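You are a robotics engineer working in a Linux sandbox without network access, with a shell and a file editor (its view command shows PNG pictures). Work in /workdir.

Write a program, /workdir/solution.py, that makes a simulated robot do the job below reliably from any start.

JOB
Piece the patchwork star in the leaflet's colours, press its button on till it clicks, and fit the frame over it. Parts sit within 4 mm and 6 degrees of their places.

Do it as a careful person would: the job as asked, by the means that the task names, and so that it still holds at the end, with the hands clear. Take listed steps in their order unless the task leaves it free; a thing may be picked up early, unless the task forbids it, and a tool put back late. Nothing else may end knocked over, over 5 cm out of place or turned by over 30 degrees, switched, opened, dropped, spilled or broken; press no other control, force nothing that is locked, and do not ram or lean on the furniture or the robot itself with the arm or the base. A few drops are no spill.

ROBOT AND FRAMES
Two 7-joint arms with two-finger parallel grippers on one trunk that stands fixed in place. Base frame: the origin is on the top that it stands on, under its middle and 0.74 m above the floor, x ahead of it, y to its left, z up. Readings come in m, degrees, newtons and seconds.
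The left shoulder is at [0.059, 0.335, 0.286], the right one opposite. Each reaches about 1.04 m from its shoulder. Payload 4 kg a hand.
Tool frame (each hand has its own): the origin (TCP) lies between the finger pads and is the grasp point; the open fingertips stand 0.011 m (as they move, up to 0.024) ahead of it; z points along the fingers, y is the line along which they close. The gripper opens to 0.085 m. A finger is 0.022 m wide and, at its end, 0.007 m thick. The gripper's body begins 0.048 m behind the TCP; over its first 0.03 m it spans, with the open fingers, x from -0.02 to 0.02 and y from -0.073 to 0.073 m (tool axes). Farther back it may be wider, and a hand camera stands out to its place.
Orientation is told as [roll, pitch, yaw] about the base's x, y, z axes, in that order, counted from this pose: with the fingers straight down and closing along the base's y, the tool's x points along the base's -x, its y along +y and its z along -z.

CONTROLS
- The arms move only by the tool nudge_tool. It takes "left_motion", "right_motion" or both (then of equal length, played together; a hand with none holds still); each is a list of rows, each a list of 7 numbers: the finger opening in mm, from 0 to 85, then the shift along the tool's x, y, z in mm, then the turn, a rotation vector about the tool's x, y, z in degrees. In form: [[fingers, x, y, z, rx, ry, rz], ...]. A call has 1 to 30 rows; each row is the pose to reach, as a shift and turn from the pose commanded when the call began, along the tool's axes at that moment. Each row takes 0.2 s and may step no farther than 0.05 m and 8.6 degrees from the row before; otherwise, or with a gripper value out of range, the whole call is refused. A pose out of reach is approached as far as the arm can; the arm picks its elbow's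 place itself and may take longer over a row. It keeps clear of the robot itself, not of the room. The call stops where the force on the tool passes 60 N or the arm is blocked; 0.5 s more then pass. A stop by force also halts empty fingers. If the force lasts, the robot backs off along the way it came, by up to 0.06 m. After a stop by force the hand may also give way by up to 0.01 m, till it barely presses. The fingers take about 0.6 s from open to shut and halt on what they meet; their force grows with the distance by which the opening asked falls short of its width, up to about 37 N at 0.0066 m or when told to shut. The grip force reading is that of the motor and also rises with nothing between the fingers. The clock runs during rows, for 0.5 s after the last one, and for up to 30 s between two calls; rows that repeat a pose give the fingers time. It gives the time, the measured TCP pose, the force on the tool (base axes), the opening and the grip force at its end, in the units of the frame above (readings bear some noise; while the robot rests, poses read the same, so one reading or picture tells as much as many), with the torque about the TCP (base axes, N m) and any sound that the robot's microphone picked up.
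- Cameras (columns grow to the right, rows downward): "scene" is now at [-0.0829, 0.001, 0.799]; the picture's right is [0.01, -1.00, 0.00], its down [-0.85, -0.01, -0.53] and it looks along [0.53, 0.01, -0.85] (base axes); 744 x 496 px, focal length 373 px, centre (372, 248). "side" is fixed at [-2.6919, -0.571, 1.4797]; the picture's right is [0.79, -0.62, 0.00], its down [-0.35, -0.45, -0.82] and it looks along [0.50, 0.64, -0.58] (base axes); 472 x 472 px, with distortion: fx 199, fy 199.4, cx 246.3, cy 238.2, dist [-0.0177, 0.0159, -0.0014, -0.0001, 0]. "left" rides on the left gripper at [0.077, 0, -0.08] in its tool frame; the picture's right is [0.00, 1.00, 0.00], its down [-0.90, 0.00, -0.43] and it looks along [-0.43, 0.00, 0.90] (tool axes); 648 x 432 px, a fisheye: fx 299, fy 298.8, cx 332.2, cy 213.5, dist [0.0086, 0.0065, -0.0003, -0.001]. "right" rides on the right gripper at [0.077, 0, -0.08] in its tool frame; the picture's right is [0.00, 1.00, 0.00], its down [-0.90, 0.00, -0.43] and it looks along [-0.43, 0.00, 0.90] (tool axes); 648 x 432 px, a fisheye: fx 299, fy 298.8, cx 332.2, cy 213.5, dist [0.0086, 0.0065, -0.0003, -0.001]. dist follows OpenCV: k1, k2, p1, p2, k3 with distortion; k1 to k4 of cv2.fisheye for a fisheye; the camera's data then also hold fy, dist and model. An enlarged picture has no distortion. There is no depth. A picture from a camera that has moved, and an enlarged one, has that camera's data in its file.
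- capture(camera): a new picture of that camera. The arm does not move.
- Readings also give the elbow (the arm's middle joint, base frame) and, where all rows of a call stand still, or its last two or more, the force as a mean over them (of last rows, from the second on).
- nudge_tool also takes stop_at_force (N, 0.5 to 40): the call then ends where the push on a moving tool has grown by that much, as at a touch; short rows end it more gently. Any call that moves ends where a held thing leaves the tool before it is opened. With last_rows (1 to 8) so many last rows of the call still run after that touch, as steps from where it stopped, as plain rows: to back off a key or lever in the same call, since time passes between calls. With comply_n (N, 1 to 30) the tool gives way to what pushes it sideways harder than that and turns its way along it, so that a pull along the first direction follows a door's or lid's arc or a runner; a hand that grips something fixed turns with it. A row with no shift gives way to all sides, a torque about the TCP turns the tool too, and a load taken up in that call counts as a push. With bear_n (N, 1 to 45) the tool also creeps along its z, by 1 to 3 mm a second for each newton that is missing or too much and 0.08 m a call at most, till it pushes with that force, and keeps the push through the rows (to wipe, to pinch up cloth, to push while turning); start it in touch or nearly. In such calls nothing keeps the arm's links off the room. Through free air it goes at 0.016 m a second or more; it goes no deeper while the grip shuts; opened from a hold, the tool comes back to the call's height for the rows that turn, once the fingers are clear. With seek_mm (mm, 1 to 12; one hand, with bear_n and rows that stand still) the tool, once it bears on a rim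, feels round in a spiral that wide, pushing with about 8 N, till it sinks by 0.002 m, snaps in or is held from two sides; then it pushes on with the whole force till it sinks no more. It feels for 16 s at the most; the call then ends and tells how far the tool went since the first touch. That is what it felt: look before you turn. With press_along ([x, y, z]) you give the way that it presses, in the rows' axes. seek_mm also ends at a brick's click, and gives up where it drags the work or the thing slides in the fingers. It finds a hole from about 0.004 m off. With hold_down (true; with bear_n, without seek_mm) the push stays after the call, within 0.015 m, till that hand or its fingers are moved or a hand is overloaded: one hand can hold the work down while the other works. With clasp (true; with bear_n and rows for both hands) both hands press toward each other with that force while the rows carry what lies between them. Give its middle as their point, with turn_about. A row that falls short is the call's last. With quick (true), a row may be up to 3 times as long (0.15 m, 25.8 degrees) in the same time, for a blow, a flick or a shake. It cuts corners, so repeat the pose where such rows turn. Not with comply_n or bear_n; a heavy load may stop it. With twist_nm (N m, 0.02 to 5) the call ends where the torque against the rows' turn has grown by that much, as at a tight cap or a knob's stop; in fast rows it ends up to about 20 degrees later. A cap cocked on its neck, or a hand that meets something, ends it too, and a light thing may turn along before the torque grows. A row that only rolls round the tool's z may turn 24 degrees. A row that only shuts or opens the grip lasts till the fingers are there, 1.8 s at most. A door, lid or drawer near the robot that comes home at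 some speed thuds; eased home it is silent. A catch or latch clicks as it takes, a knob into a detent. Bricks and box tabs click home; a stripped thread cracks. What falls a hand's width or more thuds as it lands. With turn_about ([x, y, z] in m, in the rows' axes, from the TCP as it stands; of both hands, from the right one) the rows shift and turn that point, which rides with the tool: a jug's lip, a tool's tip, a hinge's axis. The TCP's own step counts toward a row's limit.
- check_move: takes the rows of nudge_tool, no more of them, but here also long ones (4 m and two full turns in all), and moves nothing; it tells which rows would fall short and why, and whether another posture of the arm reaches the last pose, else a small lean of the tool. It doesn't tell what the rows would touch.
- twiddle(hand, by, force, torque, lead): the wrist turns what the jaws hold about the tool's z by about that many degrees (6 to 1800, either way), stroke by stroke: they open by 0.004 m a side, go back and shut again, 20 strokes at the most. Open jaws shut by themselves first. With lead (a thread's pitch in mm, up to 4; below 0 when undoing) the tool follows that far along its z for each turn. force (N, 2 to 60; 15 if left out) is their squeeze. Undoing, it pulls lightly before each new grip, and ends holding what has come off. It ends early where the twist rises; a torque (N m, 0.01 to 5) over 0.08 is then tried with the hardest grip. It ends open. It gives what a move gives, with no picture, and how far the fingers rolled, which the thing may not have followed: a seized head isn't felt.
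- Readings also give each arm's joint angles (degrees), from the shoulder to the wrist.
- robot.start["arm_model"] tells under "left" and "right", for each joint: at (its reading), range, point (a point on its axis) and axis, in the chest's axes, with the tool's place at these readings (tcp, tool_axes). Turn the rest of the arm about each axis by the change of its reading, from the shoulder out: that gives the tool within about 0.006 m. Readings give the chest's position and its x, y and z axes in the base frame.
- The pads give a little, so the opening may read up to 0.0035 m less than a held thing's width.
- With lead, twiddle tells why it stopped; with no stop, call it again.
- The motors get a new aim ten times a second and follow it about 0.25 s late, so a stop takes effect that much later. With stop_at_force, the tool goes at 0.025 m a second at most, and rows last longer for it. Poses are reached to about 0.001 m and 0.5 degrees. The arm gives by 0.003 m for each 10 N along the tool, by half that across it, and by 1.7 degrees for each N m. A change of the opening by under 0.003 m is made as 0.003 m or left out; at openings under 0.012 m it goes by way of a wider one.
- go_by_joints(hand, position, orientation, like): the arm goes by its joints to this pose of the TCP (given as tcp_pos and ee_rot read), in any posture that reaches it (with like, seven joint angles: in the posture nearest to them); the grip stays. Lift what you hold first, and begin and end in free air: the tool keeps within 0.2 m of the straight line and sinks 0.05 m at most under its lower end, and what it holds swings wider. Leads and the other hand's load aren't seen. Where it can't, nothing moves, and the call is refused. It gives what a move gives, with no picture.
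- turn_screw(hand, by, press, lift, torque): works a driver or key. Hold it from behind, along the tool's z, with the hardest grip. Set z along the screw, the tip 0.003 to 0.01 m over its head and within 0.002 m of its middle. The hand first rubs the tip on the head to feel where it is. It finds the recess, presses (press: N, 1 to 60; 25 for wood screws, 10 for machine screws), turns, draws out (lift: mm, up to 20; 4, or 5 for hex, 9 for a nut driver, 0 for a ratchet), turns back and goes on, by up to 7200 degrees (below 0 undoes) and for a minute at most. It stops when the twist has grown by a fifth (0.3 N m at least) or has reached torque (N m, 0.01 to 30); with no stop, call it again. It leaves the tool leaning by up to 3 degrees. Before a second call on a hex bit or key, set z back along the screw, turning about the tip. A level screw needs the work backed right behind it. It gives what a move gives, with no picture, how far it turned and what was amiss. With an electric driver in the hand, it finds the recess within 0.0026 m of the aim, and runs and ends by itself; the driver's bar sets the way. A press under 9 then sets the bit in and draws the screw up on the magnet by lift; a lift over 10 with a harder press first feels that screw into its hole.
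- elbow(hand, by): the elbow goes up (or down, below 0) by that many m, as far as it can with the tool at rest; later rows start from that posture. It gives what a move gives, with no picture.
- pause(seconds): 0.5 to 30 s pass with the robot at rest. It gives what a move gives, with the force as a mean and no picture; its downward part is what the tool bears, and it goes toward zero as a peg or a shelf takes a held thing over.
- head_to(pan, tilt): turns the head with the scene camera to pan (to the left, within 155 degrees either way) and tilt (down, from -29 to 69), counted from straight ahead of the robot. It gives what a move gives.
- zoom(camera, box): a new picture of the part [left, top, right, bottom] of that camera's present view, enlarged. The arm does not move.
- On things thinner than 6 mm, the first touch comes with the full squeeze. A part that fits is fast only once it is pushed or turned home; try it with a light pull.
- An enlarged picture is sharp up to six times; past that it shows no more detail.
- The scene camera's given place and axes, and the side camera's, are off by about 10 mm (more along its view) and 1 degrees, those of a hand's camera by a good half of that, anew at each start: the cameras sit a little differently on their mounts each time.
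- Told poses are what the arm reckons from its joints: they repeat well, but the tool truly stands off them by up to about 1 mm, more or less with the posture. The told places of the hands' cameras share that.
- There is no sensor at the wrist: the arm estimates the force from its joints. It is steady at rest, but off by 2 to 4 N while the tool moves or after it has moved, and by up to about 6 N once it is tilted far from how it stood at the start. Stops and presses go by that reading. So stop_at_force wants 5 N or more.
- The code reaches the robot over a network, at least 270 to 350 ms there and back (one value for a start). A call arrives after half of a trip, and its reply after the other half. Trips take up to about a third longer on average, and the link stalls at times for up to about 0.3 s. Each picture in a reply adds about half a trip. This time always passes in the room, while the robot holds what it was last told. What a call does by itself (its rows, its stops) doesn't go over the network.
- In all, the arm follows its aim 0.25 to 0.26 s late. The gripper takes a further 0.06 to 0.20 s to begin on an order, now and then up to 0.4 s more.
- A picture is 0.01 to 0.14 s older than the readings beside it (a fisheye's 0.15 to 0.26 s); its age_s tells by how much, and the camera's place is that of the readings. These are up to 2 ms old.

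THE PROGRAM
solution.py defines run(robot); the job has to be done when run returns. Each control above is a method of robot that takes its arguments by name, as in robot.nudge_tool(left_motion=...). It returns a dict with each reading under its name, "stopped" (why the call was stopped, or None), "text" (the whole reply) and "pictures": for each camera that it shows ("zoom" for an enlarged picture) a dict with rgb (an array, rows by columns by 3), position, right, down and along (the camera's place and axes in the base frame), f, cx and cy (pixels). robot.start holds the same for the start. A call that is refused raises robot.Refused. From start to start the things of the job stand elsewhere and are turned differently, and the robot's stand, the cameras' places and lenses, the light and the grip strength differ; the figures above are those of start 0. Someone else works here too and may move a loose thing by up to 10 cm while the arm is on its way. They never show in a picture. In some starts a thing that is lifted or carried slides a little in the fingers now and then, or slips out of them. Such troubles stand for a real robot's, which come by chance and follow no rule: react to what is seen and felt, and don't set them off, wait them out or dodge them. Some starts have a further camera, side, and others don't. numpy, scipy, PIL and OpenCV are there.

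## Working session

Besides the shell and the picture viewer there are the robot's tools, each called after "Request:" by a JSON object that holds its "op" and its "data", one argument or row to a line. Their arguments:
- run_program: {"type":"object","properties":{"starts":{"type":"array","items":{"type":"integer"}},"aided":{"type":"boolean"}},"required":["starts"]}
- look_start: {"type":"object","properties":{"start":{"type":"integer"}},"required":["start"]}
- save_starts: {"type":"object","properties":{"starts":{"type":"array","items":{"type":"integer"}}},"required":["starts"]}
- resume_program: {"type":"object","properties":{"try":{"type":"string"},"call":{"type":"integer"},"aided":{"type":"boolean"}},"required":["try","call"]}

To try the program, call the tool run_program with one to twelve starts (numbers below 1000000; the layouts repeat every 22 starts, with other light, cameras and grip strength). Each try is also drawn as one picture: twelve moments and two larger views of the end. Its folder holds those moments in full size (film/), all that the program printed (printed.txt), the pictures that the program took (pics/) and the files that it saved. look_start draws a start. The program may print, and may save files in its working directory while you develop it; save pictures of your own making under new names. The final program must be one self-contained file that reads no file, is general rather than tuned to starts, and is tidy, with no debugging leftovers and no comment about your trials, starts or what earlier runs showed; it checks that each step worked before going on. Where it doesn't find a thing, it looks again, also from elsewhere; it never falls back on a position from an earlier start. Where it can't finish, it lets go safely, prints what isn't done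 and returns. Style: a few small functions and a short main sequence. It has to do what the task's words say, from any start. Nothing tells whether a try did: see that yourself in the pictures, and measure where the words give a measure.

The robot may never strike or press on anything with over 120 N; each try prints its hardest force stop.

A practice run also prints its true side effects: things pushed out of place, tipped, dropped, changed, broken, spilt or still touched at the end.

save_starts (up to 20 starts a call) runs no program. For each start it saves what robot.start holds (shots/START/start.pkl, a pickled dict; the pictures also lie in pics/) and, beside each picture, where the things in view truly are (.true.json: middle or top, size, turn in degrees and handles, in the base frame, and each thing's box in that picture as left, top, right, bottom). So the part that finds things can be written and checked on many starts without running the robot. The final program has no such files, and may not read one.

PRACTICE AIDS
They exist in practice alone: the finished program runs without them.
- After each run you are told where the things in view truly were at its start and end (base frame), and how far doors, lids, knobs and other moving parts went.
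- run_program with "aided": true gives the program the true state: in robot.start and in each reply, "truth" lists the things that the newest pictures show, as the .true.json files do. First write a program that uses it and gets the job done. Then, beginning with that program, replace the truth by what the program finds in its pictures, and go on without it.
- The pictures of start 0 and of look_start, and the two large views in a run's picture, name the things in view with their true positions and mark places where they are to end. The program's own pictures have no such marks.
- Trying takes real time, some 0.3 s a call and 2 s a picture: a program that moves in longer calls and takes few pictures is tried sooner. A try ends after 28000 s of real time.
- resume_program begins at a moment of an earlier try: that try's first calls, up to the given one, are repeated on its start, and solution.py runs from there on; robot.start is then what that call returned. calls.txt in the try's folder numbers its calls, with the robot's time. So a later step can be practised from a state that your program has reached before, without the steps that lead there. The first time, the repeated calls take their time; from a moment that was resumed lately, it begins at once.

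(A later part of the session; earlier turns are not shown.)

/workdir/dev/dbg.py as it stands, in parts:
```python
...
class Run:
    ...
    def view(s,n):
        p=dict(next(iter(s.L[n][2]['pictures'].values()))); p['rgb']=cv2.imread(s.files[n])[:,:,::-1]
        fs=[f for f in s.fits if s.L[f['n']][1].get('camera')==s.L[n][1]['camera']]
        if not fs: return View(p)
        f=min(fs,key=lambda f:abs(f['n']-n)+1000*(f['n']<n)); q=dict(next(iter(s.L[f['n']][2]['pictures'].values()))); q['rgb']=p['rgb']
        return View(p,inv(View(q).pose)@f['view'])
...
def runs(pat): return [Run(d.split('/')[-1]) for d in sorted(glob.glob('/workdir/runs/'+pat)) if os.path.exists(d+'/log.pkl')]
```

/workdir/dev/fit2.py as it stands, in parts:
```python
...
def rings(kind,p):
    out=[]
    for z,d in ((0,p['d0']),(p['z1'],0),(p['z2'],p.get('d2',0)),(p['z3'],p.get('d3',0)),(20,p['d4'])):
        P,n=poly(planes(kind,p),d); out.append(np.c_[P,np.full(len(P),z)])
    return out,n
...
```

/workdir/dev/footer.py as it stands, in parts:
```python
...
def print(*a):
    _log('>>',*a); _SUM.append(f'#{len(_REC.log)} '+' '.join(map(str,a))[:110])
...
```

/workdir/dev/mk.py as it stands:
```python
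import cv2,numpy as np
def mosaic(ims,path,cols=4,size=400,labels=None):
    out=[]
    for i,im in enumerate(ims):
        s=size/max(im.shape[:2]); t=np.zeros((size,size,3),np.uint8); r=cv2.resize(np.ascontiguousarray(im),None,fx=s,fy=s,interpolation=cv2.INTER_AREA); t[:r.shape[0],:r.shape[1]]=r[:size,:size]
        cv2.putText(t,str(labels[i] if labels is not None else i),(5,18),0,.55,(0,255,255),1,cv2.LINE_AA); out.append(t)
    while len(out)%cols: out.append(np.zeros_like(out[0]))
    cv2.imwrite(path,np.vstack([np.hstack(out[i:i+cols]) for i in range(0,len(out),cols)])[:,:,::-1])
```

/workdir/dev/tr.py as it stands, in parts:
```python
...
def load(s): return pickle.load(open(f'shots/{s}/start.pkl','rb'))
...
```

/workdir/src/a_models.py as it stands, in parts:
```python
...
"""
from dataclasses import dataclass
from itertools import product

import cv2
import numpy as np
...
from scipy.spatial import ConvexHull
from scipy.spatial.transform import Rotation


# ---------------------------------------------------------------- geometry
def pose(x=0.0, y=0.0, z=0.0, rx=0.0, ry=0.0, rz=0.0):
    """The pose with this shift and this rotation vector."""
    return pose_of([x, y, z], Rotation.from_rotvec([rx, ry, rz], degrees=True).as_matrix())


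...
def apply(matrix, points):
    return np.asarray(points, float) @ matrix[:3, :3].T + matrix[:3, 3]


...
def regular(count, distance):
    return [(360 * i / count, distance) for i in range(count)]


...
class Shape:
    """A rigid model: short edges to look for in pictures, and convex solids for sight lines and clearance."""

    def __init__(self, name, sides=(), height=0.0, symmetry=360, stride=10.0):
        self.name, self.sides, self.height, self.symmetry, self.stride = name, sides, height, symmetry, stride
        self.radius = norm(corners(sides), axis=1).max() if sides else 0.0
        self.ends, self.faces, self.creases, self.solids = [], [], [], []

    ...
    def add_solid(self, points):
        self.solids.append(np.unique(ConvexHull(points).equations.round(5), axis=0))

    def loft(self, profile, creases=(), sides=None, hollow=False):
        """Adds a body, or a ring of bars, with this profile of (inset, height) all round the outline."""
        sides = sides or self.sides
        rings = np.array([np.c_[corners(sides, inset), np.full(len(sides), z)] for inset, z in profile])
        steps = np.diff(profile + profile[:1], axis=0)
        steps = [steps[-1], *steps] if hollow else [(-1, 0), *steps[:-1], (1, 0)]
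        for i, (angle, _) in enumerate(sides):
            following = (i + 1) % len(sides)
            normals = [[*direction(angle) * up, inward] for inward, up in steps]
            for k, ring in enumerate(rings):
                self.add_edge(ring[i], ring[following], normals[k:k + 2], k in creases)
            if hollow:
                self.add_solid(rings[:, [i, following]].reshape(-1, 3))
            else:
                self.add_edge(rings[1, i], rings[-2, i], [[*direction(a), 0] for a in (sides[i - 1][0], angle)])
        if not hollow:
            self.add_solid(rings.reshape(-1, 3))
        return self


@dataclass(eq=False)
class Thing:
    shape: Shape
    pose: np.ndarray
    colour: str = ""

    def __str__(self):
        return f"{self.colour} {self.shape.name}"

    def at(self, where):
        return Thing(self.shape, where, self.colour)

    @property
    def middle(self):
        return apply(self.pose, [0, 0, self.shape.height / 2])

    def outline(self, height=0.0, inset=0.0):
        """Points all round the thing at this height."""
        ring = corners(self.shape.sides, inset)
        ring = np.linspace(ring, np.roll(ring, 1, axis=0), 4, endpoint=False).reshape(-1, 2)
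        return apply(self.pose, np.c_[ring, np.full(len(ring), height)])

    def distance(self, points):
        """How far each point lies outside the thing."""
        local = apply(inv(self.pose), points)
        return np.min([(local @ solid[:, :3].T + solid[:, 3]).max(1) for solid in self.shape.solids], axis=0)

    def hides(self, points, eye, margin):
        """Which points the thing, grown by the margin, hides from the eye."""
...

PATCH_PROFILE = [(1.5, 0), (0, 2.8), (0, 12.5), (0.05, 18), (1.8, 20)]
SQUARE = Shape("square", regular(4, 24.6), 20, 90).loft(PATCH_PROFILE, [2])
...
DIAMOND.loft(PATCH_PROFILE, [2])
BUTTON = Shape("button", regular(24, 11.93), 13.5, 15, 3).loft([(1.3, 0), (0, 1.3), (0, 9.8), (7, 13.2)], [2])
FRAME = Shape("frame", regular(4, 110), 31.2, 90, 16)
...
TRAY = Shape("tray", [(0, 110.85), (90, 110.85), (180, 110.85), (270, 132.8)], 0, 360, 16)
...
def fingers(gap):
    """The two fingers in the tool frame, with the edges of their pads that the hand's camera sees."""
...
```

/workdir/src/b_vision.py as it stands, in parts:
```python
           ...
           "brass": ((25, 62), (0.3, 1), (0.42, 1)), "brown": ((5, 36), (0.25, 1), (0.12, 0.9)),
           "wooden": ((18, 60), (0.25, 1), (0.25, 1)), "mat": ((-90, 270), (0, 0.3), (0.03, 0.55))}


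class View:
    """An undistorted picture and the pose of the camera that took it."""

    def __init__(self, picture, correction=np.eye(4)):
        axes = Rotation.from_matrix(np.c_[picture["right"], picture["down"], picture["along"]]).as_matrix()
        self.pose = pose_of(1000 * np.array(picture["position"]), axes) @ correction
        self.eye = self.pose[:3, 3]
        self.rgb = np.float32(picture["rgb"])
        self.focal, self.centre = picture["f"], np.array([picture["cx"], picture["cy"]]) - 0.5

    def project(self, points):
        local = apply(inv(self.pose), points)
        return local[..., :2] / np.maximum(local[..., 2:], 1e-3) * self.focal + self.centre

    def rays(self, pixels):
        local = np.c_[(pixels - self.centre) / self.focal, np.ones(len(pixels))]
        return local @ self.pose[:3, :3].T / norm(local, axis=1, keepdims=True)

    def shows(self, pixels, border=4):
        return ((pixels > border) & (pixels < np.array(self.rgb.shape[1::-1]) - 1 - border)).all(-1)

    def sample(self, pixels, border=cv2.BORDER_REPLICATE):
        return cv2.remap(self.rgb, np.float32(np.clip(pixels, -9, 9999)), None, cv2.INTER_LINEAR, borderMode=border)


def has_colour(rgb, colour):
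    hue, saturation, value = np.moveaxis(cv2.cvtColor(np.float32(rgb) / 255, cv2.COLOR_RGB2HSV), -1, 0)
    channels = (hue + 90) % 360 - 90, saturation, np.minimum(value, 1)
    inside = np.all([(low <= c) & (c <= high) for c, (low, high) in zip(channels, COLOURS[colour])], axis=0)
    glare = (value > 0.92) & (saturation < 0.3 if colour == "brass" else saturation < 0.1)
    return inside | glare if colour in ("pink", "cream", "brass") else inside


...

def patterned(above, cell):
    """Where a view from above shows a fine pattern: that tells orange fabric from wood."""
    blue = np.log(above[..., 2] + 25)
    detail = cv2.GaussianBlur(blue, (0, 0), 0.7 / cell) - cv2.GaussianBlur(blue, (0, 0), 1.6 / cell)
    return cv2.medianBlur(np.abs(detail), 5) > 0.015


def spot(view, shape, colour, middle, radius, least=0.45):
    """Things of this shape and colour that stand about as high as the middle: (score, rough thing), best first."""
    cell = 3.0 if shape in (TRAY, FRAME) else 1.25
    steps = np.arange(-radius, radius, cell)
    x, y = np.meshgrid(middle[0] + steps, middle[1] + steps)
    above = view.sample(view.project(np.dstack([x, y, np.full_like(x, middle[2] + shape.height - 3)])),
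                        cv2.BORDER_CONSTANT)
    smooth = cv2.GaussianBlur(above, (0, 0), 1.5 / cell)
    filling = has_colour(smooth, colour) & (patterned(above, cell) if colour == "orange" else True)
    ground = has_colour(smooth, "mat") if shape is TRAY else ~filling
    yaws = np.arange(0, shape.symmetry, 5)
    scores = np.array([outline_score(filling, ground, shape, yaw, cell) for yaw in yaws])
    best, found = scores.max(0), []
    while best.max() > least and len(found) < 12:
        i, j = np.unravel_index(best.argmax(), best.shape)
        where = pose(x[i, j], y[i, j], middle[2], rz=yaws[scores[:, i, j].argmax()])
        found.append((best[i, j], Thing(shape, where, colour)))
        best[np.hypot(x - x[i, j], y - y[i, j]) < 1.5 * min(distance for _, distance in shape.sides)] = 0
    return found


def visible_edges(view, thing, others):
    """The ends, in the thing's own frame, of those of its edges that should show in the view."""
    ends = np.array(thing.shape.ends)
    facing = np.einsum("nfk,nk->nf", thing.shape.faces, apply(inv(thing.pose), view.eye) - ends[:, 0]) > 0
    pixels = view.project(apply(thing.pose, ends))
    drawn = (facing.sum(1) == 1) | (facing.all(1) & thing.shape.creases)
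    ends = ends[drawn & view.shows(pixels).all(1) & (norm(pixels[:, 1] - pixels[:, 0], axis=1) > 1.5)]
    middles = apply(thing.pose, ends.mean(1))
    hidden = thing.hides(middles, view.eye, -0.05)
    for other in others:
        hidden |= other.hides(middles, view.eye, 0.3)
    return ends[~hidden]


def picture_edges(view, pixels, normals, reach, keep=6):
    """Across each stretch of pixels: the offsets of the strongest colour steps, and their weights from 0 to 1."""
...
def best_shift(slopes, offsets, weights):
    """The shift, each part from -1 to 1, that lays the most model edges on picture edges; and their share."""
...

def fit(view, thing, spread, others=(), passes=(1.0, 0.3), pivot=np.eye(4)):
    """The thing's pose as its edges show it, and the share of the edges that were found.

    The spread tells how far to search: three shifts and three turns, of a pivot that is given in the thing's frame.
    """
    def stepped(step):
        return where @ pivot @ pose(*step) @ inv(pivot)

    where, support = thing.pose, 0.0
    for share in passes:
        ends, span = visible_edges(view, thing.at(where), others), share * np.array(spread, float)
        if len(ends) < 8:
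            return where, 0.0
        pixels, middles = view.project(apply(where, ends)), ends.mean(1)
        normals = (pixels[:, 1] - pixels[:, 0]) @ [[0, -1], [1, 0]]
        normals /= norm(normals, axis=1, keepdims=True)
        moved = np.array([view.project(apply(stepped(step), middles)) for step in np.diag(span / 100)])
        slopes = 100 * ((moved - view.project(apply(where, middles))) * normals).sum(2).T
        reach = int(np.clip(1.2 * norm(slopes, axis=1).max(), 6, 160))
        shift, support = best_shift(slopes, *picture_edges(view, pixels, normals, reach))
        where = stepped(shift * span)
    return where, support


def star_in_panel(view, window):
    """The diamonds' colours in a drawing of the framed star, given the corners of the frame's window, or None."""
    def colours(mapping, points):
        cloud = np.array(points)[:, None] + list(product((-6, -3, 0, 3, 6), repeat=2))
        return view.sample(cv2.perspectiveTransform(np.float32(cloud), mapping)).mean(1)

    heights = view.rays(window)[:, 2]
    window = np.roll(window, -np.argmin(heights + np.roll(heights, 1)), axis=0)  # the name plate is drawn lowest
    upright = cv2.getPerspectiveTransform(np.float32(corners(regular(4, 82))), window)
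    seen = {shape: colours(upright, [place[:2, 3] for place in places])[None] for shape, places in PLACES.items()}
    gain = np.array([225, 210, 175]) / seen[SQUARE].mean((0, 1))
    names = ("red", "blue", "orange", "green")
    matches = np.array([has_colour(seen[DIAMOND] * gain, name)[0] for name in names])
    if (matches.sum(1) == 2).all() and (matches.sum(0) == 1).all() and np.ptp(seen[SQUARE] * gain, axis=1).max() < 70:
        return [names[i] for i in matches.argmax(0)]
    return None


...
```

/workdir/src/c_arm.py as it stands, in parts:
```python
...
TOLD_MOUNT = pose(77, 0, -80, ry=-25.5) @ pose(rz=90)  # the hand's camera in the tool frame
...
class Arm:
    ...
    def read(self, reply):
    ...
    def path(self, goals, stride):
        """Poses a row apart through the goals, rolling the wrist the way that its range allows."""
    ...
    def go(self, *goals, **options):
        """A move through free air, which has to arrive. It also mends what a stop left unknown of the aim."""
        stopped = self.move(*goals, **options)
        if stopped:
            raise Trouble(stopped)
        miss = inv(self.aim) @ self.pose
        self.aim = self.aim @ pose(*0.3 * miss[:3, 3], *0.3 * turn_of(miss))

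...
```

Request:
{"op": "run_program", "data": {
  "starts": [1,3,6,13],
  "aided": true
}}

```text
start 1: the program ran to its end; ended at 475 s after 264 calls; force stops 0; side effects: none; picture: runs/016_start1/film.png
truly, at the start (base frame, m): cream square patch middle [0.127, -0.12, 0.019], turned 45.0 degrees; cream square patch middle [0.184, -0.064, 0.019], turned 45.0 degrees; cream square patch middle [0.24, -0.007, 0.019], turned 45.0 degrees; cream square patch middle [0.297, 0.049, 0.019], turned 45.0 degrees; pink triangle patch middle [0.715, 0.104, 0.019], turned 45.0 degrees; pink triangle patch middle [0.763, 0.152, 0.019], turned 45.0 degrees; pink triangle patch middle [0.811, 0.2, 0.019], turned 45.0 degrees; pink triangle patch middle [0.859, 0.248, 0.019], turned 45.0 degrees; red diamond patch middle [0.35, -0.227, 0.019], turned 135.0 degrees; blue diamond patch middle [0.209, -0.187, 0.019], turned 135.0 degrees; orange diamond patch middle [0.361, -0.035, 0.019], turned 135.0 degrees; green diamond patch middle [0.401, -0.176, 0.019], turned 135.0 degrees; red diamond patch middle [0.31, -0.086, 0.019], turned 135.0 degrees; blue diamond patch middle [0.452, -0.125, 0.019], turned 135.0 degrees; orange diamond patch middle [0.299, -0.278, 0.019], turned 135.0 degrees; green diamond patch middle [0.26, -0.136, 0.019], turned 135.0 degrees
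truly, at the end (base frame, m): cream square patch middle [0.485, -0.173, 0.019], turned -44.0 degrees; cream square patch middle [0.563, 0.088, 0.031], turned 135.0 degrees; cream square patch middle [0.392, 0.087, 0.031], turned 45.0 degrees; cream square patch middle [0.477, 0.174, 0.031], turned 46.0 degrees; pink triangle patch middle [0.43, 0.137, 0.031], turned 134.0 degrees; pink triangle patch middle [0.428, 0.042, 0.031], turned -136.0 degrees; pink triangle patch middle [0.456, 0.313, 0.03], turned -114.0 degrees; pink triangle patch middle [0.51, 0.105, 0.033], turned 106.0 degrees; red diamond patch middle [0.383, -0.044, 0.019], turned -161.0 degrees; blue diamond patch middle [0.529, 0.261, 0.019], turned -30.0 degrees; orange diamond patch middle [0.618, 0.124, 0.025], turned 130.0 degrees; green diamond patch middle [0.453, 0.109, 0.038], turned -114.0 degrees; red diamond patch middle [0.416, -0.094, 0.026], turned 126.0 degrees; blue diamond patch middle [0.494, 0.043, 0.031], turned 121.0 degrees; orange diamond patch middle [0.307, -0.024, 0.019], turned 155.0 degrees; green diamond patch middle [0.459, 0.045, 0.038], turned 88.0 degrees
#102 stopped in row 18 (left hand): the arm was blocked (upper arm on something outside); the commanded pose is now | real 541 cpu 36

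start 3: the program ran to its end; ended at 490 s after 273 calls; force stops 0; side effects: none; picture: runs/016_start3/film.png
truly, at the start (base frame, m): cream square patch middle [0.127, -0.12, 0.019], turned 45.0 degrees; cream square patch middle [0.184, -0.064, 0.019], turned 45.0 degrees; cream square patch middle [0.24, -0.007, 0.019], turned 45.0 degrees; cream square patch middle [0.297, 0.049, 0.019], turned 45.0 degrees; pink triangle patch middle [0.715, 0.104, 0.019], turned 45.0 degrees; pink triangle patch middle [0.763, 0.152, 0.019], turned 45.0 degrees; pink triangle patch middle [0.811, 0.2, 0.019], turned 45.0 degrees; pink triangle patch middle [0.859, 0.248, 0.019], turned 45.0 degrees; red diamond patch middle [0.35, -0.227, 0.019], turned 135.0 degrees; blue diamond patch middle [0.209, -0.187, 0.019], turned 135.0 degrees; orange diamond patch middle [0.361, -0.035, 0.019], turned 135.0 degrees; green diamond patch middle [0.401, -0.176, 0.019], turned 135.0 degrees; red diamond patch middle [0.31, -0.086, 0.019], turned 135.0 degrees; blue diamond patch middle [0.452, -0.125, 0.019], turned 135.0 degrees; orange diamond patch middle [0.299, -0.278, 0.019], turned 135.0 degrees; green diamond patch middle [0.26, -0.136, 0.019], turned 135.0 degrees
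truly, at the end (base frame, m): cream square patch middle [0.352, 0.183, 0.017], turned -68.0 degrees; cream square patch middle [0.483, 0.021, 0.031], turned 21.0 degrees; cream square patch middle [0.391, 0.088, 0.031], turned 45.0 degrees; cream square patch middle [0.477, 0.174, 0.031], turned 46.0 degrees; pink triangle patch middle [0.521, 0.137, 0.031], turned 37.0 degrees; pink triangle patch middle [0.428, 0.136, 0.031], turned 135.0 degrees; pink triangle patch middle [0.526, 0.044, 0.031], turned -43.0 degrees; pink triangle patch middle [0.533, 0.261, 0.019], turned -166.0 degrees; red diamond patch middle [0.588, -0.066, 0.019], turned -18.0 degrees; blue diamond patch middle [0.495, 0.255, 0.028], turned 151.0 degrees; orange diamond patch middle [0.592, 0.161, 0.019], turned 155.0 degrees; green diamond patch middle [0.348, 0.142, 0.026], turned -167.0 degrees; red diamond patch middle [0.428, 0.259, 0.015], turned -119.0 degrees; blue diamond patch middle [0.459, 0.13, 0.031], turned 115.0 degrees; orange diamond patch middle [0.495, 0.094, 0.038], turned 96.0 degrees; green diamond patch middle [0.331, -0.032, 0.019], turned 140.0 degrees
 | real 562 cpu 36

start 6: the program ran to its end; ended at 123 s after 64 calls; force stops 0; side effects: none; picture: runs/016_start6/film.png
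truly, at the start (base frame, m): cream square patch middle [0.127, -0.12, 0.019], turned 45.0 degrees; cream square patch middle [0.184, -0.064, 0.019], turned 45.0 degrees; cream square patch middle [0.24, -0.007, 0.019], turned 45.0 degrees; cream square patch middle [0.297, 0.049, 0.019], turned 45.0 degrees; pink triangle patch middle [0.715, 0.104, 0.019], turned 45.0 degrees; pink triangle patch middle [0.763, 0.152, 0.019], turned 45.0 degrees; pink triangle patch middle [0.811, 0.2, 0.019], turned 45.0 degrees; pink triangle patch middle [0.859, 0.248, 0.019], turned 45.0 degrees; red diamond patch middle [0.35, -0.227, 0.019], turned 135.0 degrees; blue diamond patch middle [0.209, -0.187, 0.019], turned 135.0 degrees; orange diamond patch middle [0.361, -0.035, 0.019], turned 135.0 degrees; green diamond patch middle [0.401, -0.176, 0.019], turned 135.0 degrees; red diamond patch middle [0.31, -0.086, 0.019], turned 135.0 degrees; blue diamond patch middle [0.452, -0.125, 0.019], turned 135.0 degrees; orange diamond patch middle [0.299, -0.278, 0.019], turned 135.0 degrees; green diamond patch middle [0.26, -0.136, 0.019], turned 135.0 degrees
truly, at the end (base frame, m): cream square patch middle [0.127, -0.12, 0.019], turned 45.0 degrees; cream square patch middle [0.476, 0.004, 0.031], turned 45.0 degrees; cream square patch middle [0.392, 0.089, 0.031], turned 45.0 degrees; cream square patch middle [0.477, 0.174, 0.031], turned 45.0 degrees; pink triangle patch middle [0.673, 0.082, 0.019], turned 44.0 degrees; pink triangle patch middle [0.763, 0.152, 0.019], turned 45.0 degrees; pink triangle patch middle [0.811, 0.2, 0.019], turned 45.0 degrees; pink triangle patch middle [0.859, 0.248, 0.019], turned 45.0 degrees; red diamond patch middle [0.35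, -0.227, 0.019], turned 135.0 degrees; blue diamond patch middle [0.209, -0.187, 0.019], turned 135.0 degrees; orange diamond patch middle [0.361, -0.035, 0.019], turned 135.0 degrees; green diamond patch middle [0.401, -0.176, 0.019], turned 135.0 degrees; red diamond patch middle [0.31, -0.086, 0.019], turned 135.0 degrees; blue diamond patch middle [0.452, -0.125, 0.019], turned 135.0 degrees; orange diamond patch middle [0.299, -0.278, 0.019], turned 135.0 degrees; green diamond patch middle [0.26, -0.136, 0.019], turned 135.0 degrees
#62 the fingers have missed the pink triangle
CRASH ~~~^^^^^^^
  File "solution.py", line 889, in let_go
    release(bench)
    ~~~~~~~^^^^^^^
  File "solution.py", line 840, in release
    arm.go(raised(arm.aim, max(over(bench, arm.aim)[2, 3] - arm.aim[2, 3], 25)))
    ~~~~~~^^^^^^^^^^^^^^^^^^^^^^^^^^^^^^^^^^^^^^^^^^^^^^^^^^^^^^^^^^^^^^^^^^^^^^
  File "solution.py", line 499, in go
    raise Trouble(stopped)
<run_path>.Trouble: the arm fell short
 | real 168 cpu 24

start 13: the program ran to its end; ended at 502 s after 268 calls; force stops 0; side effects: none; picture: runs/016_start13/film.png
truly, at the start (base frame, m): cream square patch middle [0.127, -0.12, 0.019], turned 45.0 degrees; cream square patch middle [0.184, -0.064, 0.019], turned 45.0 degrees; cream square patch middle [0.24, -0.007, 0.019], turned 45.0 degrees; cream square patch middle [0.297, 0.049, 0.019], turned 45.0 degrees; pink triangle patch middle [0.715, 0.104, 0.019], turned 45.0 degrees; pink triangle patch middle [0.763, 0.152, 0.019], turned 45.0 degrees; pink triangle patch middle [0.811, 0.2, 0.019], turned 45.0 degrees; pink triangle patch middle [0.859, 0.248, 0.019], turned 45.0 degrees; red diamond patch middle [0.35, -0.227, 0.019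], turned 135.0 degrees; blue diamond patch middle [0.209, -0.187, 0.019], turned 135.0 degrees; orange diamond patch middle [0.361, -0.035, 0.019], turned 135.0 degrees; green diamond patch middle [0.401, -0.176, 0.019], turned 135.0 degrees; red diamond patch middle [0.31, -0.086, 0.019], turned 135.0 degrees; blue diamond patch middle [0.452, -0.125, 0.019], turned 135.0 degrees; orange diamond patch middle [0.299, -0.278, 0.019], turned 135.0 degrees; green diamond patch middle [0.26, -0.136, 0.019], turned 135.0 degrees
truly, at the end (base frame, m): cream square patch middle [0.278, -0.032, 0.019], turned 81.0 degrees; cream square patch middle [0.441, 0.085, 0.031], turned 65.0 degrees; cream square patch middle [0.562, 0.089, 0.031], turned 47.0 degrees; cream square patch middle [0.477, 0.173, 0.031], turned 45.0 degrees; pink triangle patch middle [0.522, 0.136, 0.031], turned 46.0 degrees; pink triangle patch middle [0.429, 0.136, 0.031], turned 135.0 degrees; pink triangle patch middle [0.431, 0.04, 0.031], turned -132.0 degrees; pink triangle patch middle [0.361, -0.06, 0.019], turned 1.0 degrees; red diamond patch middle [0.523, -0.038, 0.031], turned -103.0 degrees; blue diamond patch middle [0.552, -0.083, 0.019], turned -145.0 degrees; orange diamond patch middle [0.508, 0.033, 0.031], turned -137.0 degrees; green diamond patch middle [0.52, 0.106, 0.031], turned -156.0 degrees; red diamond patch middle [0.647, 0.145, 0.019], turned 140.0 degrees; blue diamond patch middle [0.607, -0.043, 0.019], turned 59.0 degrees; orange diamond patch middle [0.472, 0.287, 0.019], turned -55.0 degrees; green diamond patch middle [0.417, 0.244, 0.016], turned -157.0 degrees
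#33 the cream square is not where it was seen
#258 the arm fell short
#266 stopped in row 17 (left hand): the arm was blocked (upper arm on something outside); the commanded pose is now | real 581 cpu 52
```

```bash
cd /workdir
./show 016/6 61 64 q| cut -c1-200 | head -6; ./show 016/1 101 102 q | cut -c1-150;  ./show 016/13 258 258 q | cut -c1-200; ./show 016/13 266 266 q | cut -c1-150; cat > dev/drops.py <<'EOF'
from dbg import *
def cases():
    out=[]
    for r in runs('016*'):
        if not os.path.exists(r.d+'/drops.pkl'): continue
        for k,d in enumerate(pickle.load(open(r.d+'/drops.pkl','rb'))):
            d['run']=r; d['k']=k; d['name']=f"{r.name[9:]}:{k}"; out.append(d)
    return out
def views(d):
    r=d['run']; vs=[]
    for n in d['ns']:
        p=dict(r.L[n][2]['pictures']['zoom']); p['rgb']=cv2.imread(r.files[n])[:,:,::-1]
        v=View(p,inv(TOLD_MOUNT)@d['mount']); v.hand=Thing(fingers(85),v.pose@inv(d['mount'])); vs.append(v)
    return vs
if __name__=='__main__':
    C=cases(); print(len(C)); print(C[0]['run'].L[C[0]['ns'][0]][2]['truth'][0], views(C[0])[1].rgb.shape)
    mosaic([np.uint8(views(d)[1].rgb) for d in C],'/workdir/tmp/m.png',7,240,[d['name']+' '+d['colour'] for d in C])
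EOF
./py drops.py
```

```text
#61 t118.0 l n6 g50 [712.8 105.9 50.7] [0.1 8.1 134.7] F [-3.9 1.8 7.3] gap 50.8 q [9 62 -20 53 16 58 19] OFF [0.8 -0.2 6.7][-0.1 -0.0 -0.1]
#62 t119.7 l n2 g26 [714.0 107.4 49.1] [0.1 8.3 134.8] F [-0.6 2.8 4.2] gap 26.0 q [9 62 -20 54 16 58 19] OFF [1.8 1.3 3.1][-0.2 -0.1 0.0]
>> the fingers have missed the pink triangle
#63 t121.7 l n2 g34 [714.7 108.2 50.1] [0.0 8.3 134.8] F [0.0 2.4 1.0] gap 33.6 q [9 62 -20 53 16 58 19] OFF [0.0 0.0 0.0][0.0 -0.0 0.0]
#64 t123.0 l n2 g34 [712.5 105.1 89.4] [0.0 8.3 134.8] F [0.3 0.7 -0.3] gap 33.6 q [9 59 -20 52 15 62 19] OFF [0.0 0.0 0.0][0.0 -0.0 0.0]
Traceback (most recent call last):
#101 t179.2 l n2 g26 [310.1 -85.9 44.3] [0.0 -0.1 112.8] F [2.6 1.5 -0.3] gap 34.3 q [43 45 -23 97 25 42 -12] OFF [-0.2 -0.1 -0.1][0.1 0.0 0.4]
#102 t184.4 l n19 g26 [435.6 0.7 150.8] [3.6 56.9 46.8] F [0.6 1.9 -0.3] gap 34.3 q [-13 77 -72 73 14 76 93] the left upper arm leant on something, up
>> stopped in row 18 (left hand): the arm was blocked (upper arm on something outside); the commanded pose is now the measured one
#258 t480.4 l n20 g41 [265.3 -1.9 137.6] [-8.0 39.1 87.1] F [-2.0 -0.4 2.0] gap 49.3 q [1 28 -48 144 12 -17 37] left hand out of reach, approached as far as the arm can: row 13 (row 13: joint 4 at its
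>> the arm fell short
#266 t498.5 l n17 g26 [569.8 48.5 154.1] [3.7 61.6 60.3] F [-3.4 0.3 0.7] gap 34.4 q [-13 78 -60 49 0 86 102] the left upper arm leant on something, u
>> stopped in row 17 (left hand): the arm was blocked (upper arm on something outside); the commanded pose is now the measured one
30
{'name': 'cream square patch', 'centre': [0.127, -0.12, 0.019], 'size': [0.049, 0.049, 0.02], 'yaw': 45.0, 'tilt': 0, 'foot_top_z': [0.009, 0.029]} (648, 648, 3)
```

View /workdir/tmp/m.png

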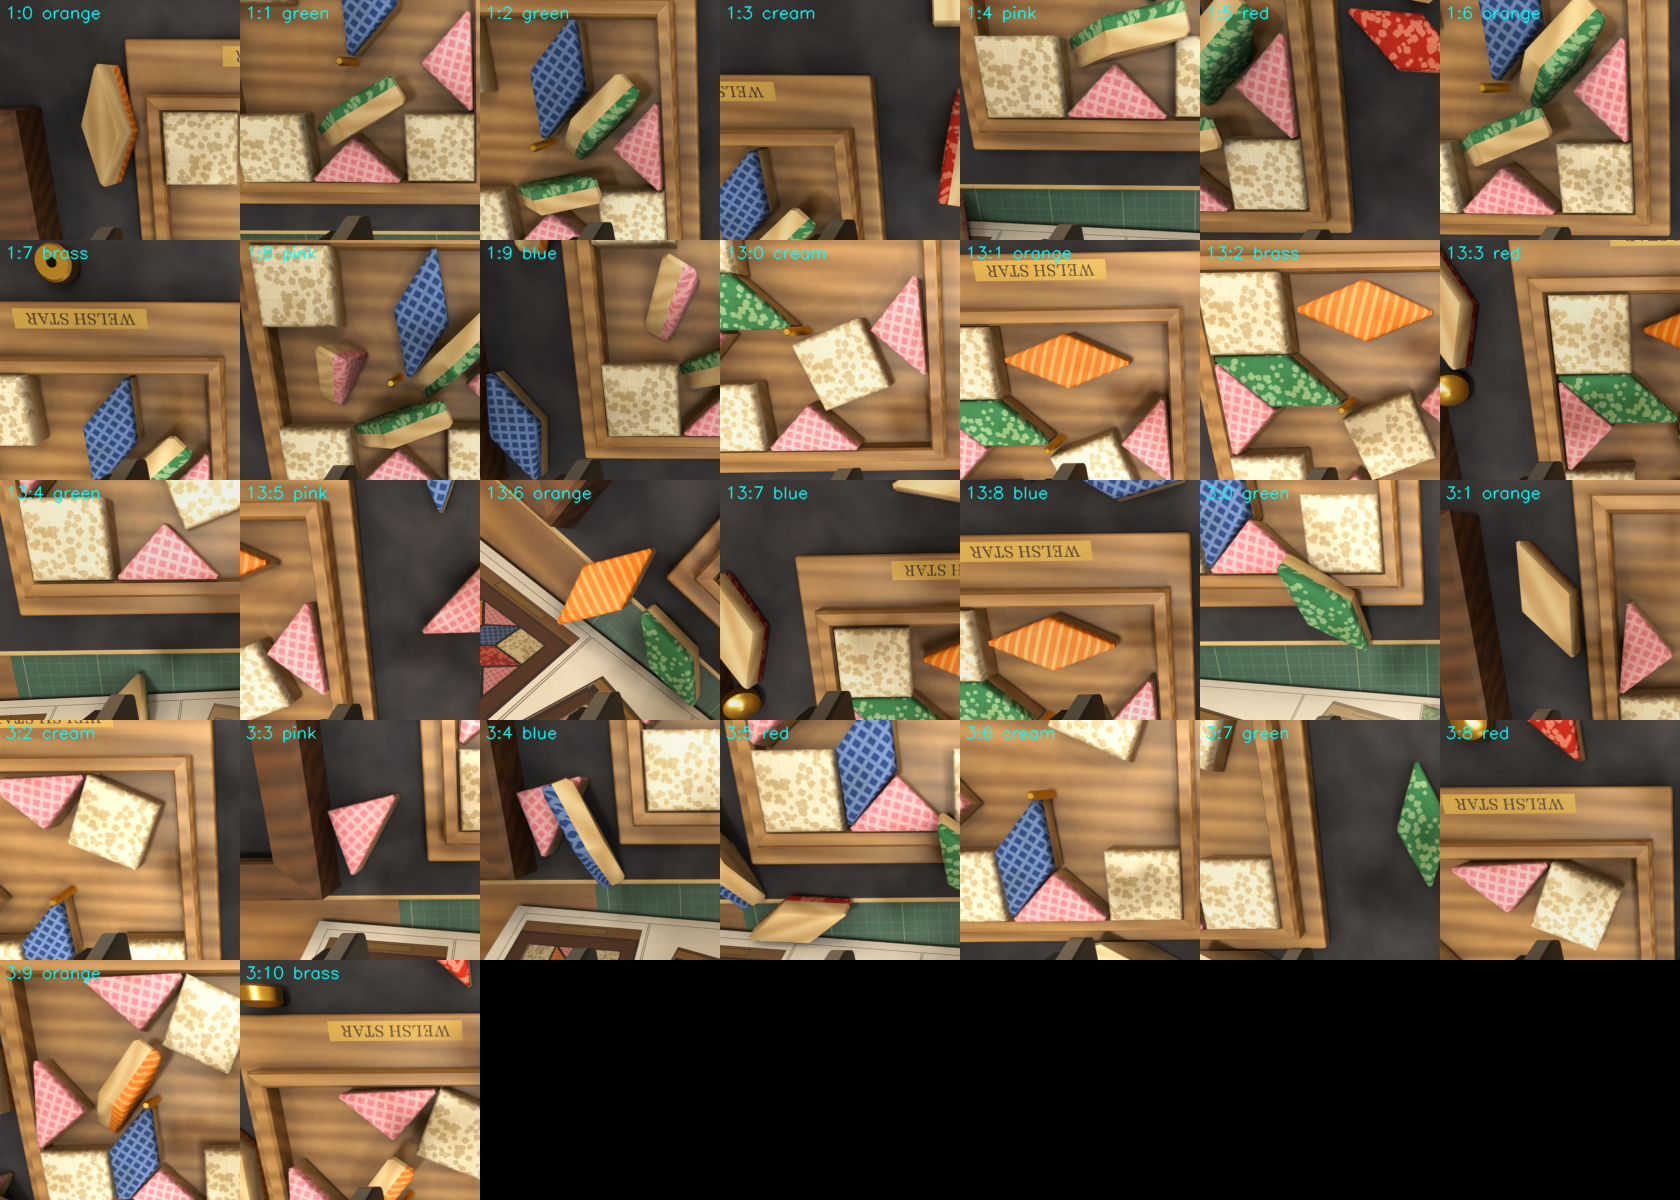

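```bash
cd /workdir && cp -r src tmp/src_v1
python3 - <<'EOF'
p='src/a_models.py'; s=open(p).read()
s=s.replace('''from dataclasses import dataclass
from itertools import product
''','''from dataclasses import dataclass
from functools import cached_property
from itertools import combinations_with_replacement, product
''').replace('''from scipy.spatial.transform import Rotation
''','''from scipy.spatial.transform import Rotation
from scipy.stats.qmc import Halton
''')
s=s.replace('''    def __init__(self, name, sides=(), height=0.0, symmetry=360, stride=10.0):
        self.name, self.sides, self.height, self.symmetry, self.stride = name, sides, height, symmetry, stride
''','''    def __init__(self, name, sides=(), height=0.0, symmetry=360, stride=10.0, hem=-np.inf):
        self.name, self.sides, self.height, self.symmetry, self.stride = name, sides, height, symmetry, stride
        self.hem = hem  # below this height it is bare wood
''')
s=s.replace('''            self.add_solid(rings.reshape(-1, 3))
        return self
''','''            self.add_solid(rings.reshape(-1, 3))
        return self

    def join(self, things):
        for thing in things:
            self.ends += list(apply(thing.pose, thing.shape.ends))
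            self.faces += list(thing.shape.faces @ thing.pose[:3, :3].T)
            self.creases += thing.shape.creases
            self.solids += [solid @ inv(thing.pose) for solid in thing.shape.solids]
        return self

    def distance(self, points):
        """How far each point lies outside."""
        return np.min([(points @ solid[:, :3].T + solid[:, 3]).max(1) for solid in self.solids], axis=0)

    @cached_property
    def skin(self):
        """Points spread over the surface, and their normals."""
        box = np.array([2 * self.radius, 2 * self.radius, self.height]) + 2
        points = (Halton(3, scramble=False).random(30000) - 0.5) * box + [0, 0, self.height / 2]
        points = points[np.abs(self.distance(points)) < 1][:400]
        normals = np.array([self.distance(points + step) - self.distance(points) for step in np.eye(3) / 1e3]).T * 1e3
        return points - normals * self.distance(points)[:, None], normals
''')
a=s.index('    def distance(self, points):\n        """How far each point lies outside the thing'); b=s.index('PATCH_PROFILE =')
s=s[:a]+'''    def surface(self):
        return apply(self.pose, self.shape.skin[0])

    def distance(self, points):
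        return self.shape.distance(apply(inv(self.pose), points))

    def meets(self, eye, points, margin=0.0):
        """At what share of its way to each point a line from the eye meets the thing, grown by the margin."""
        points, eye = apply(inv(self.pose), points), apply(inv(self.pose), eye)
        share = np.full(len(points), np.inf)
        for solid in self.shape.solids:
            rate = (points - eye) @ solid[:, :3].T + 1e-9
            crossing = (margin - solid[:, 3] - solid[:, :3] @ eye) / rate
            enters, leaves = np.where(rate < 0, crossing, 0).max(1), np.where(rate > 0, crossing, np.inf).min(1)
            share = np.where(enters < np.minimum(leaves, share), enters, share)
        return share


'''+s[b:]
a=s.index('PATCH_PROFILE ='); b=s.index('BUTTON = ')
s=s[:a]+'''def patch(name, sides, symmetry):
    return Shape(name, sides, 20, symmetry, hem=12.5).loft([(1.5, 0), (0, 2.8), (0, 12.5), (0.05, 18), (1.8, 20)], [2])


SQUARE = patch("square", regular(4, 24.6), 90)
TRIANGLE = patch("triangle", [(0, 17.05), (90, 31.35), (135, 12.16), (225, 12.16), (270, 31.35)], 360)
DIAMOND = patch("diamond", [(0, 42), (67.5, 17.28), (112.5, 17.28), (180, 42), (247.5, 17.28), (292.5, 17.28)], 180)
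'''+s[b:]
open(p,'w').write(s)

p='src/b_vision.py'; s=open(p).read()
s=s.replace('''    """An undistorted picture and the pose of the camera that took it."""
''','''    """An undistorted picture, the pose of the camera that took it, and the fingers that stand in it."""
''').replace('''        self.eye = self.pose[:3, 3]
        self.rgb = np.float32(picture["rgb"])
''','''        self.eye, self.rgb, self.fingers = self.pose[:3, 3], np.float32(picture["rgb"]), []
''')
s=s.replace('''    hidden = thing.hides(middles, view.eye, -0.05)
    for other in others:
        hidden |= other.hides(middles, view.eye, 0.3)
    return ends[~hidden]
''','''    return ends[(thing.meets(view.eye, middles, -0.05) > 1) & view.sees(middles, others)]
''')
s=s.replace('''    def sample(self, pixels, border''','''    def sees(self, points, others):
        clear = [other.meets(self.eye, points, 0.3) > 1 for other in (*self.fingers, *others)]
        return np.all([self.shows(self.project(points)), *clear], axis=0)

    def grain(self, point):
        """The size of a pixel at this point."""
        return norm(point - self.eye) / self.focal

    def sample(self, pixels, border''')
a=s.index('def fit('); b=s.index('def star_in_panel')
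s=s[:a]+'''def fit(views, thing, spread, others=(), passes=(1.0, 0.3), pivot=np.eye(4)):
    """The thing where its edges show it, and the share of the edges that were found.

    The spread tells how far to search: three shifts and three turns, of a pivot that is given in the thing's frame.
    """
    def stepped(step):
        return thing.pose @ pivot @ pose(*step) @ inv(pivot)

    def clues(view, ends):
        pixels, middles = view.project(apply(thing.pose, ends)), ends.mean(1)
        normals = (pixels[:, 1] - pixels[:, 0]) @ [[0, -1], [1, 0]]
        normals /= norm(normals, axis=1, keepdims=True)
        moved = np.array([view.project(apply(stepped(step), middles)) for step in np.diag(span / 100)])
        slopes = 100 * ((moved - view.project(apply(thing.pose, middles))) * normals).sum(2).T
        return slopes, *picture_edges(view, pixels, normals, int(np.clip(1.2 * norm(slopes, axis=1).max(), 6, 160)))

    for span in np.outer(passes, spread):
        edges = [(view, visible_edges(view, thing, others)) for view in views]
        if sum(len(ends) for _, ends in edges) < 8:
            return thing, 0.0
        shift, support = best_shift(*map(np.vstack, zip(*(clues(view, ends) for view, ends in edges if len(ends)))))
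        thing = thing.at(stepped(shift * span))
    return thing, support


def likeness(view, thing, others):
    """The share of the thing's coloured surface that shows its colour in the view."""
    points, normals = thing.shape.skin
    facing = ((apply(inv(thing.pose), view.eye) - points) * normals).sum(1)
    counted = (facing > 0) & (points[:, 2] > thing.shape.hem) & view.sees(thing.surface(), others)
    x, y = np.int32(view.project(thing.surface()[counted])).T
    return coloured(view.rgb, thing.colour, view.grain(thing.middle))[y, x] @ facing[counted] / max(facing[counted].sum(), 1)


class Evidence:
    """How much each pixel of a view speaks for a part's colour or its bare wood, beyond what known things explain."""
    STEP = 3

    def __init__(self, view, colour, known, point):
        self.view, self.cell = view, self.STEP * view.grain(point)
        masks = [coloured(view.rgb, name, view.grain(point))[::self.STEP, ::self.STEP] for name in (colour, "bare", "mat")]
        size, known = masks[0].shape, [*view.fingers, *known]
        rays = view.rays(self.STEP * np.argwhere(np.ones(size))[:, ::-1])
        depths = np.array([*(thing.meets(view.eye, view.eye + rays, 0.7) for thing in known), np.full(len(rays), 1e4)])
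        self.depth, nearest = depths.min(0).reshape(size), depths.argmin(0).reshape(size)
        heights = view.eye[2] + self.depth * rays[:, 2].reshape(size)
        hems = np.array([*(thing.pose[2, 3] + thing.shape.hem for thing in known), -np.inf])
        expected = np.where(heights < hems[nearest], "wooden", np.array([*(t.colour for t in known), "mat"])[nearest])
        ground = on_mat(masks[2] & (expected == "mat") | ~np.isin(expected, ("mat", "")), self.cell)
        gains = (np.where(ground & ~np.isin(expected, LOOKALIKES.get(colour, colour)), 1, 0.1),
                 np.where(ground & ~np.isin(expected, LOOKALIKES["bare"]), 1, 0.1))
        self.maps = np.float32([np.where(mask, gain, -1) for mask, gain in zip(masks, gains)])

    def lookup(self, maps, points, layers=0):
        pixels = self.view.project(points)
        shown = self.view.shows(pixels)
        x, y = np.moveaxis(np.int32(pixels * shown[..., None] / self.STEP + 0.5), -1, 0)
        return maps[layers, y, x] * (shown & (norm(points - self.view.eye, axis=-1) < self.depth[y, x] + 4))

    def around(self, points, radius):
        """How much is unexplained around each point."""
        blobs = cv2.morphologyEx(np.float32(self.maps.max(0) > 0.5), cv2.MORPH_OPEN, np.ones((int(5 / self.cell),) * 2))
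        return self.lookup(cv2.GaussianBlur(blobs + (self.maps[0] > 0.5), (0, 0), radius / self.cell / 2)[None], points)

    def scores(self, shape, poses):
        """How well the part would explain the view in each of the poses."""
        (points, normals), axes = shape.skin, poses[:, :3, :3].transpose(0, 2, 1)
        sight = self.view.eye - poses[:, :3, 3]
        facing = np.maximum(np.einsum("nij,nj->ni", axes, sight / norm(sight, axis=1, keepdims=True)) @ normals.T, 0)
        values = self.lookup(self.maps, points @ axes + poses[:, None, :3, 3], np.int32(points[:, 2] < shape.hem))
        return (facing * values).mean(1)


def likely_poses(evidence, shape, middle):
    """Poses near the middle, turned any way, in which a part would explain the evidence: (score, pose), best first."""
    def scattered(poses, shift, turns):
        moved = poses.copy()
        moved[:, :3, 3] += random.normal(0, shift, (len(poses), 3))
        moved[:, :3, :3] = turns.as_matrix() @ poses[:, :3, :3]
        return moved

    def scores(poses):
        return np.concatenate([sum(seen.scores(shape, poses[i:i + 500] @ foot) for seen in evidence)
                               for i in range(0, len(poses), 500)])

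    random, foot = np.random.default_rng(0), pose(z=-shape.height / 2)
    turns = Rotation.from_euler("zyz", random.uniform(0, [360, 25 if shape is FRAME else 180, 360], (6000, 3)), True)
    poses = scattered(np.array([pose(*middle)] * 6000), shape.radius / 5, turns)
    poses = poses[np.argsort(-scores(poses))[:40]]
    for step in shape.radius * np.geomspace(0.15, 0.02, 16):
        turns = Rotation.from_rotvec(random.normal(0, 1.5 * step / shape.radius, (20 * len(poses), 3)))
        trials = np.r_[poses, scattered(np.tile(poses, (20, 1, 1)), step / 2, turns)]
        poses = trials.reshape(21, -1, 4, 4)[scores(trials).reshape(21, -1).argmax(0), np.arange(len(poses))]
    return sorted(zip(scores(poses) / len(evidence), poses @ foot), key=lambda found: -found[0])


'''+s[b:]
a=s.index('def patterned('); b=s.index('def spot(')
s=s[:a]+'''def coloured(rgb, colour, cell):
    """Where a picture with pixels of this size has the colour. Orange fabric is told from wood by its stripes."""
    mask = has_colour(cv2.GaussianBlur(rgb, (0, 0), 1.2 / cell), colour)
    if colour == "orange":
        blue = np.log(rgb[..., 2] + 25)
        detail = cv2.GaussianBlur(blue, (0, 0), 0.7 / cell) - cv2.GaussianBlur(blue, (0, 0), 1.6 / cell)
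        mask &= cv2.GaussianBlur(np.float32(np.abs(detail) > 0.015), (0, 0), 2 / cell) > 0.5
    return mask


def on_mat(mask, cell):
    """The largest piece of the mask, with the gaps closed that parts leave in it."""
    mask = cv2.morphologyEx(np.uint8(mask), cv2.MORPH_OPEN, np.ones((3, 3)))
    labels = cv2.connectedComponents(mask)[1]
    largest = labels == np.bincount(labels.ravel(), mask.ravel()).argmax()
    disc = cv2.getStructuringElement(cv2.MORPH_ELLIPSE, (int(35 / cell) * 2 + 1,) * 2)
    return cv2.morphologyEx(np.uint8(largest), cv2.MORPH_CLOSE, disc) > 0


'''+s[b:]
s=s.replace('''    smooth = cv2.GaussianBlur(above, (0, 0), 1.5 / cell)
    filling = has_colour(smooth, colour) & (patterned(above, cell) if colour == "orange" else True)
    ground = has_colour(smooth, "mat") if shape is TRAY else ~filling
''','''    filling = coloured(above, colour, cell)
    ground = coloured(above, "mat", cell) if shape is TRAY else ~filling
''')
s=s.replace('''"mat": ((-90, 270), (0, 0.3), (0.03, 0.55))}
''','''"mat": ((-90, 270), (0, 0.3), (0.03, 0.55)),
           "bare": ((22, 62), (0.12, 0.75), (0.15, 1))}
LOOKALIKES = {"bare": ("wooden", "cream", "orange", "brass", "brown"), "brass": ("wooden", "cream", "orange", "brass"),
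              "brown": ("wooden", "orange", "brown")}
''')
open(p,'w').write(s)
EOF
cat > dev/q.py <<'EOF'
from drops import *
C=cases(); ims=[];lb=[]
for d in C:
    if d['name'] not in ('1:0','1:2','1:7','1:8','13:0','13:1','3:0','3:2','3:5','3:9','3:10','13:6'): continue
    vs=views(d); known=[Thing(TRAY,d['tray'],'wooden')]+[Thing(SH[t[0]],t[2],t[1]) for t in d['laid']+d['loose']]
    known=[k for k in known if norm(k.middle-d['point'])<k.shape.radius+140]
    t=time.time(); e=Evidence(vs[1],d['colour'],known,d['point']); print(round(time.time()-t,2),end=' ')
    ims.append(np.uint8(vs[1].rgb)); m=np.dstack([(e.maps[0]+1)*127,(e.maps[1]+1)*127,0*e.maps[0]]); ims.append(cv2.resize(np.uint8(m),(648,648))); lb+=[d['name'],d['colour']]
mosaic(ims,'/workdir/tmp/m.png',6,250,lb)
EOF
./py q.py
```

```text
0.34 0.22 0.17 0.25 0.22 0.27 0.24 0.24 0.3 0.29 0.29 0.21 
```

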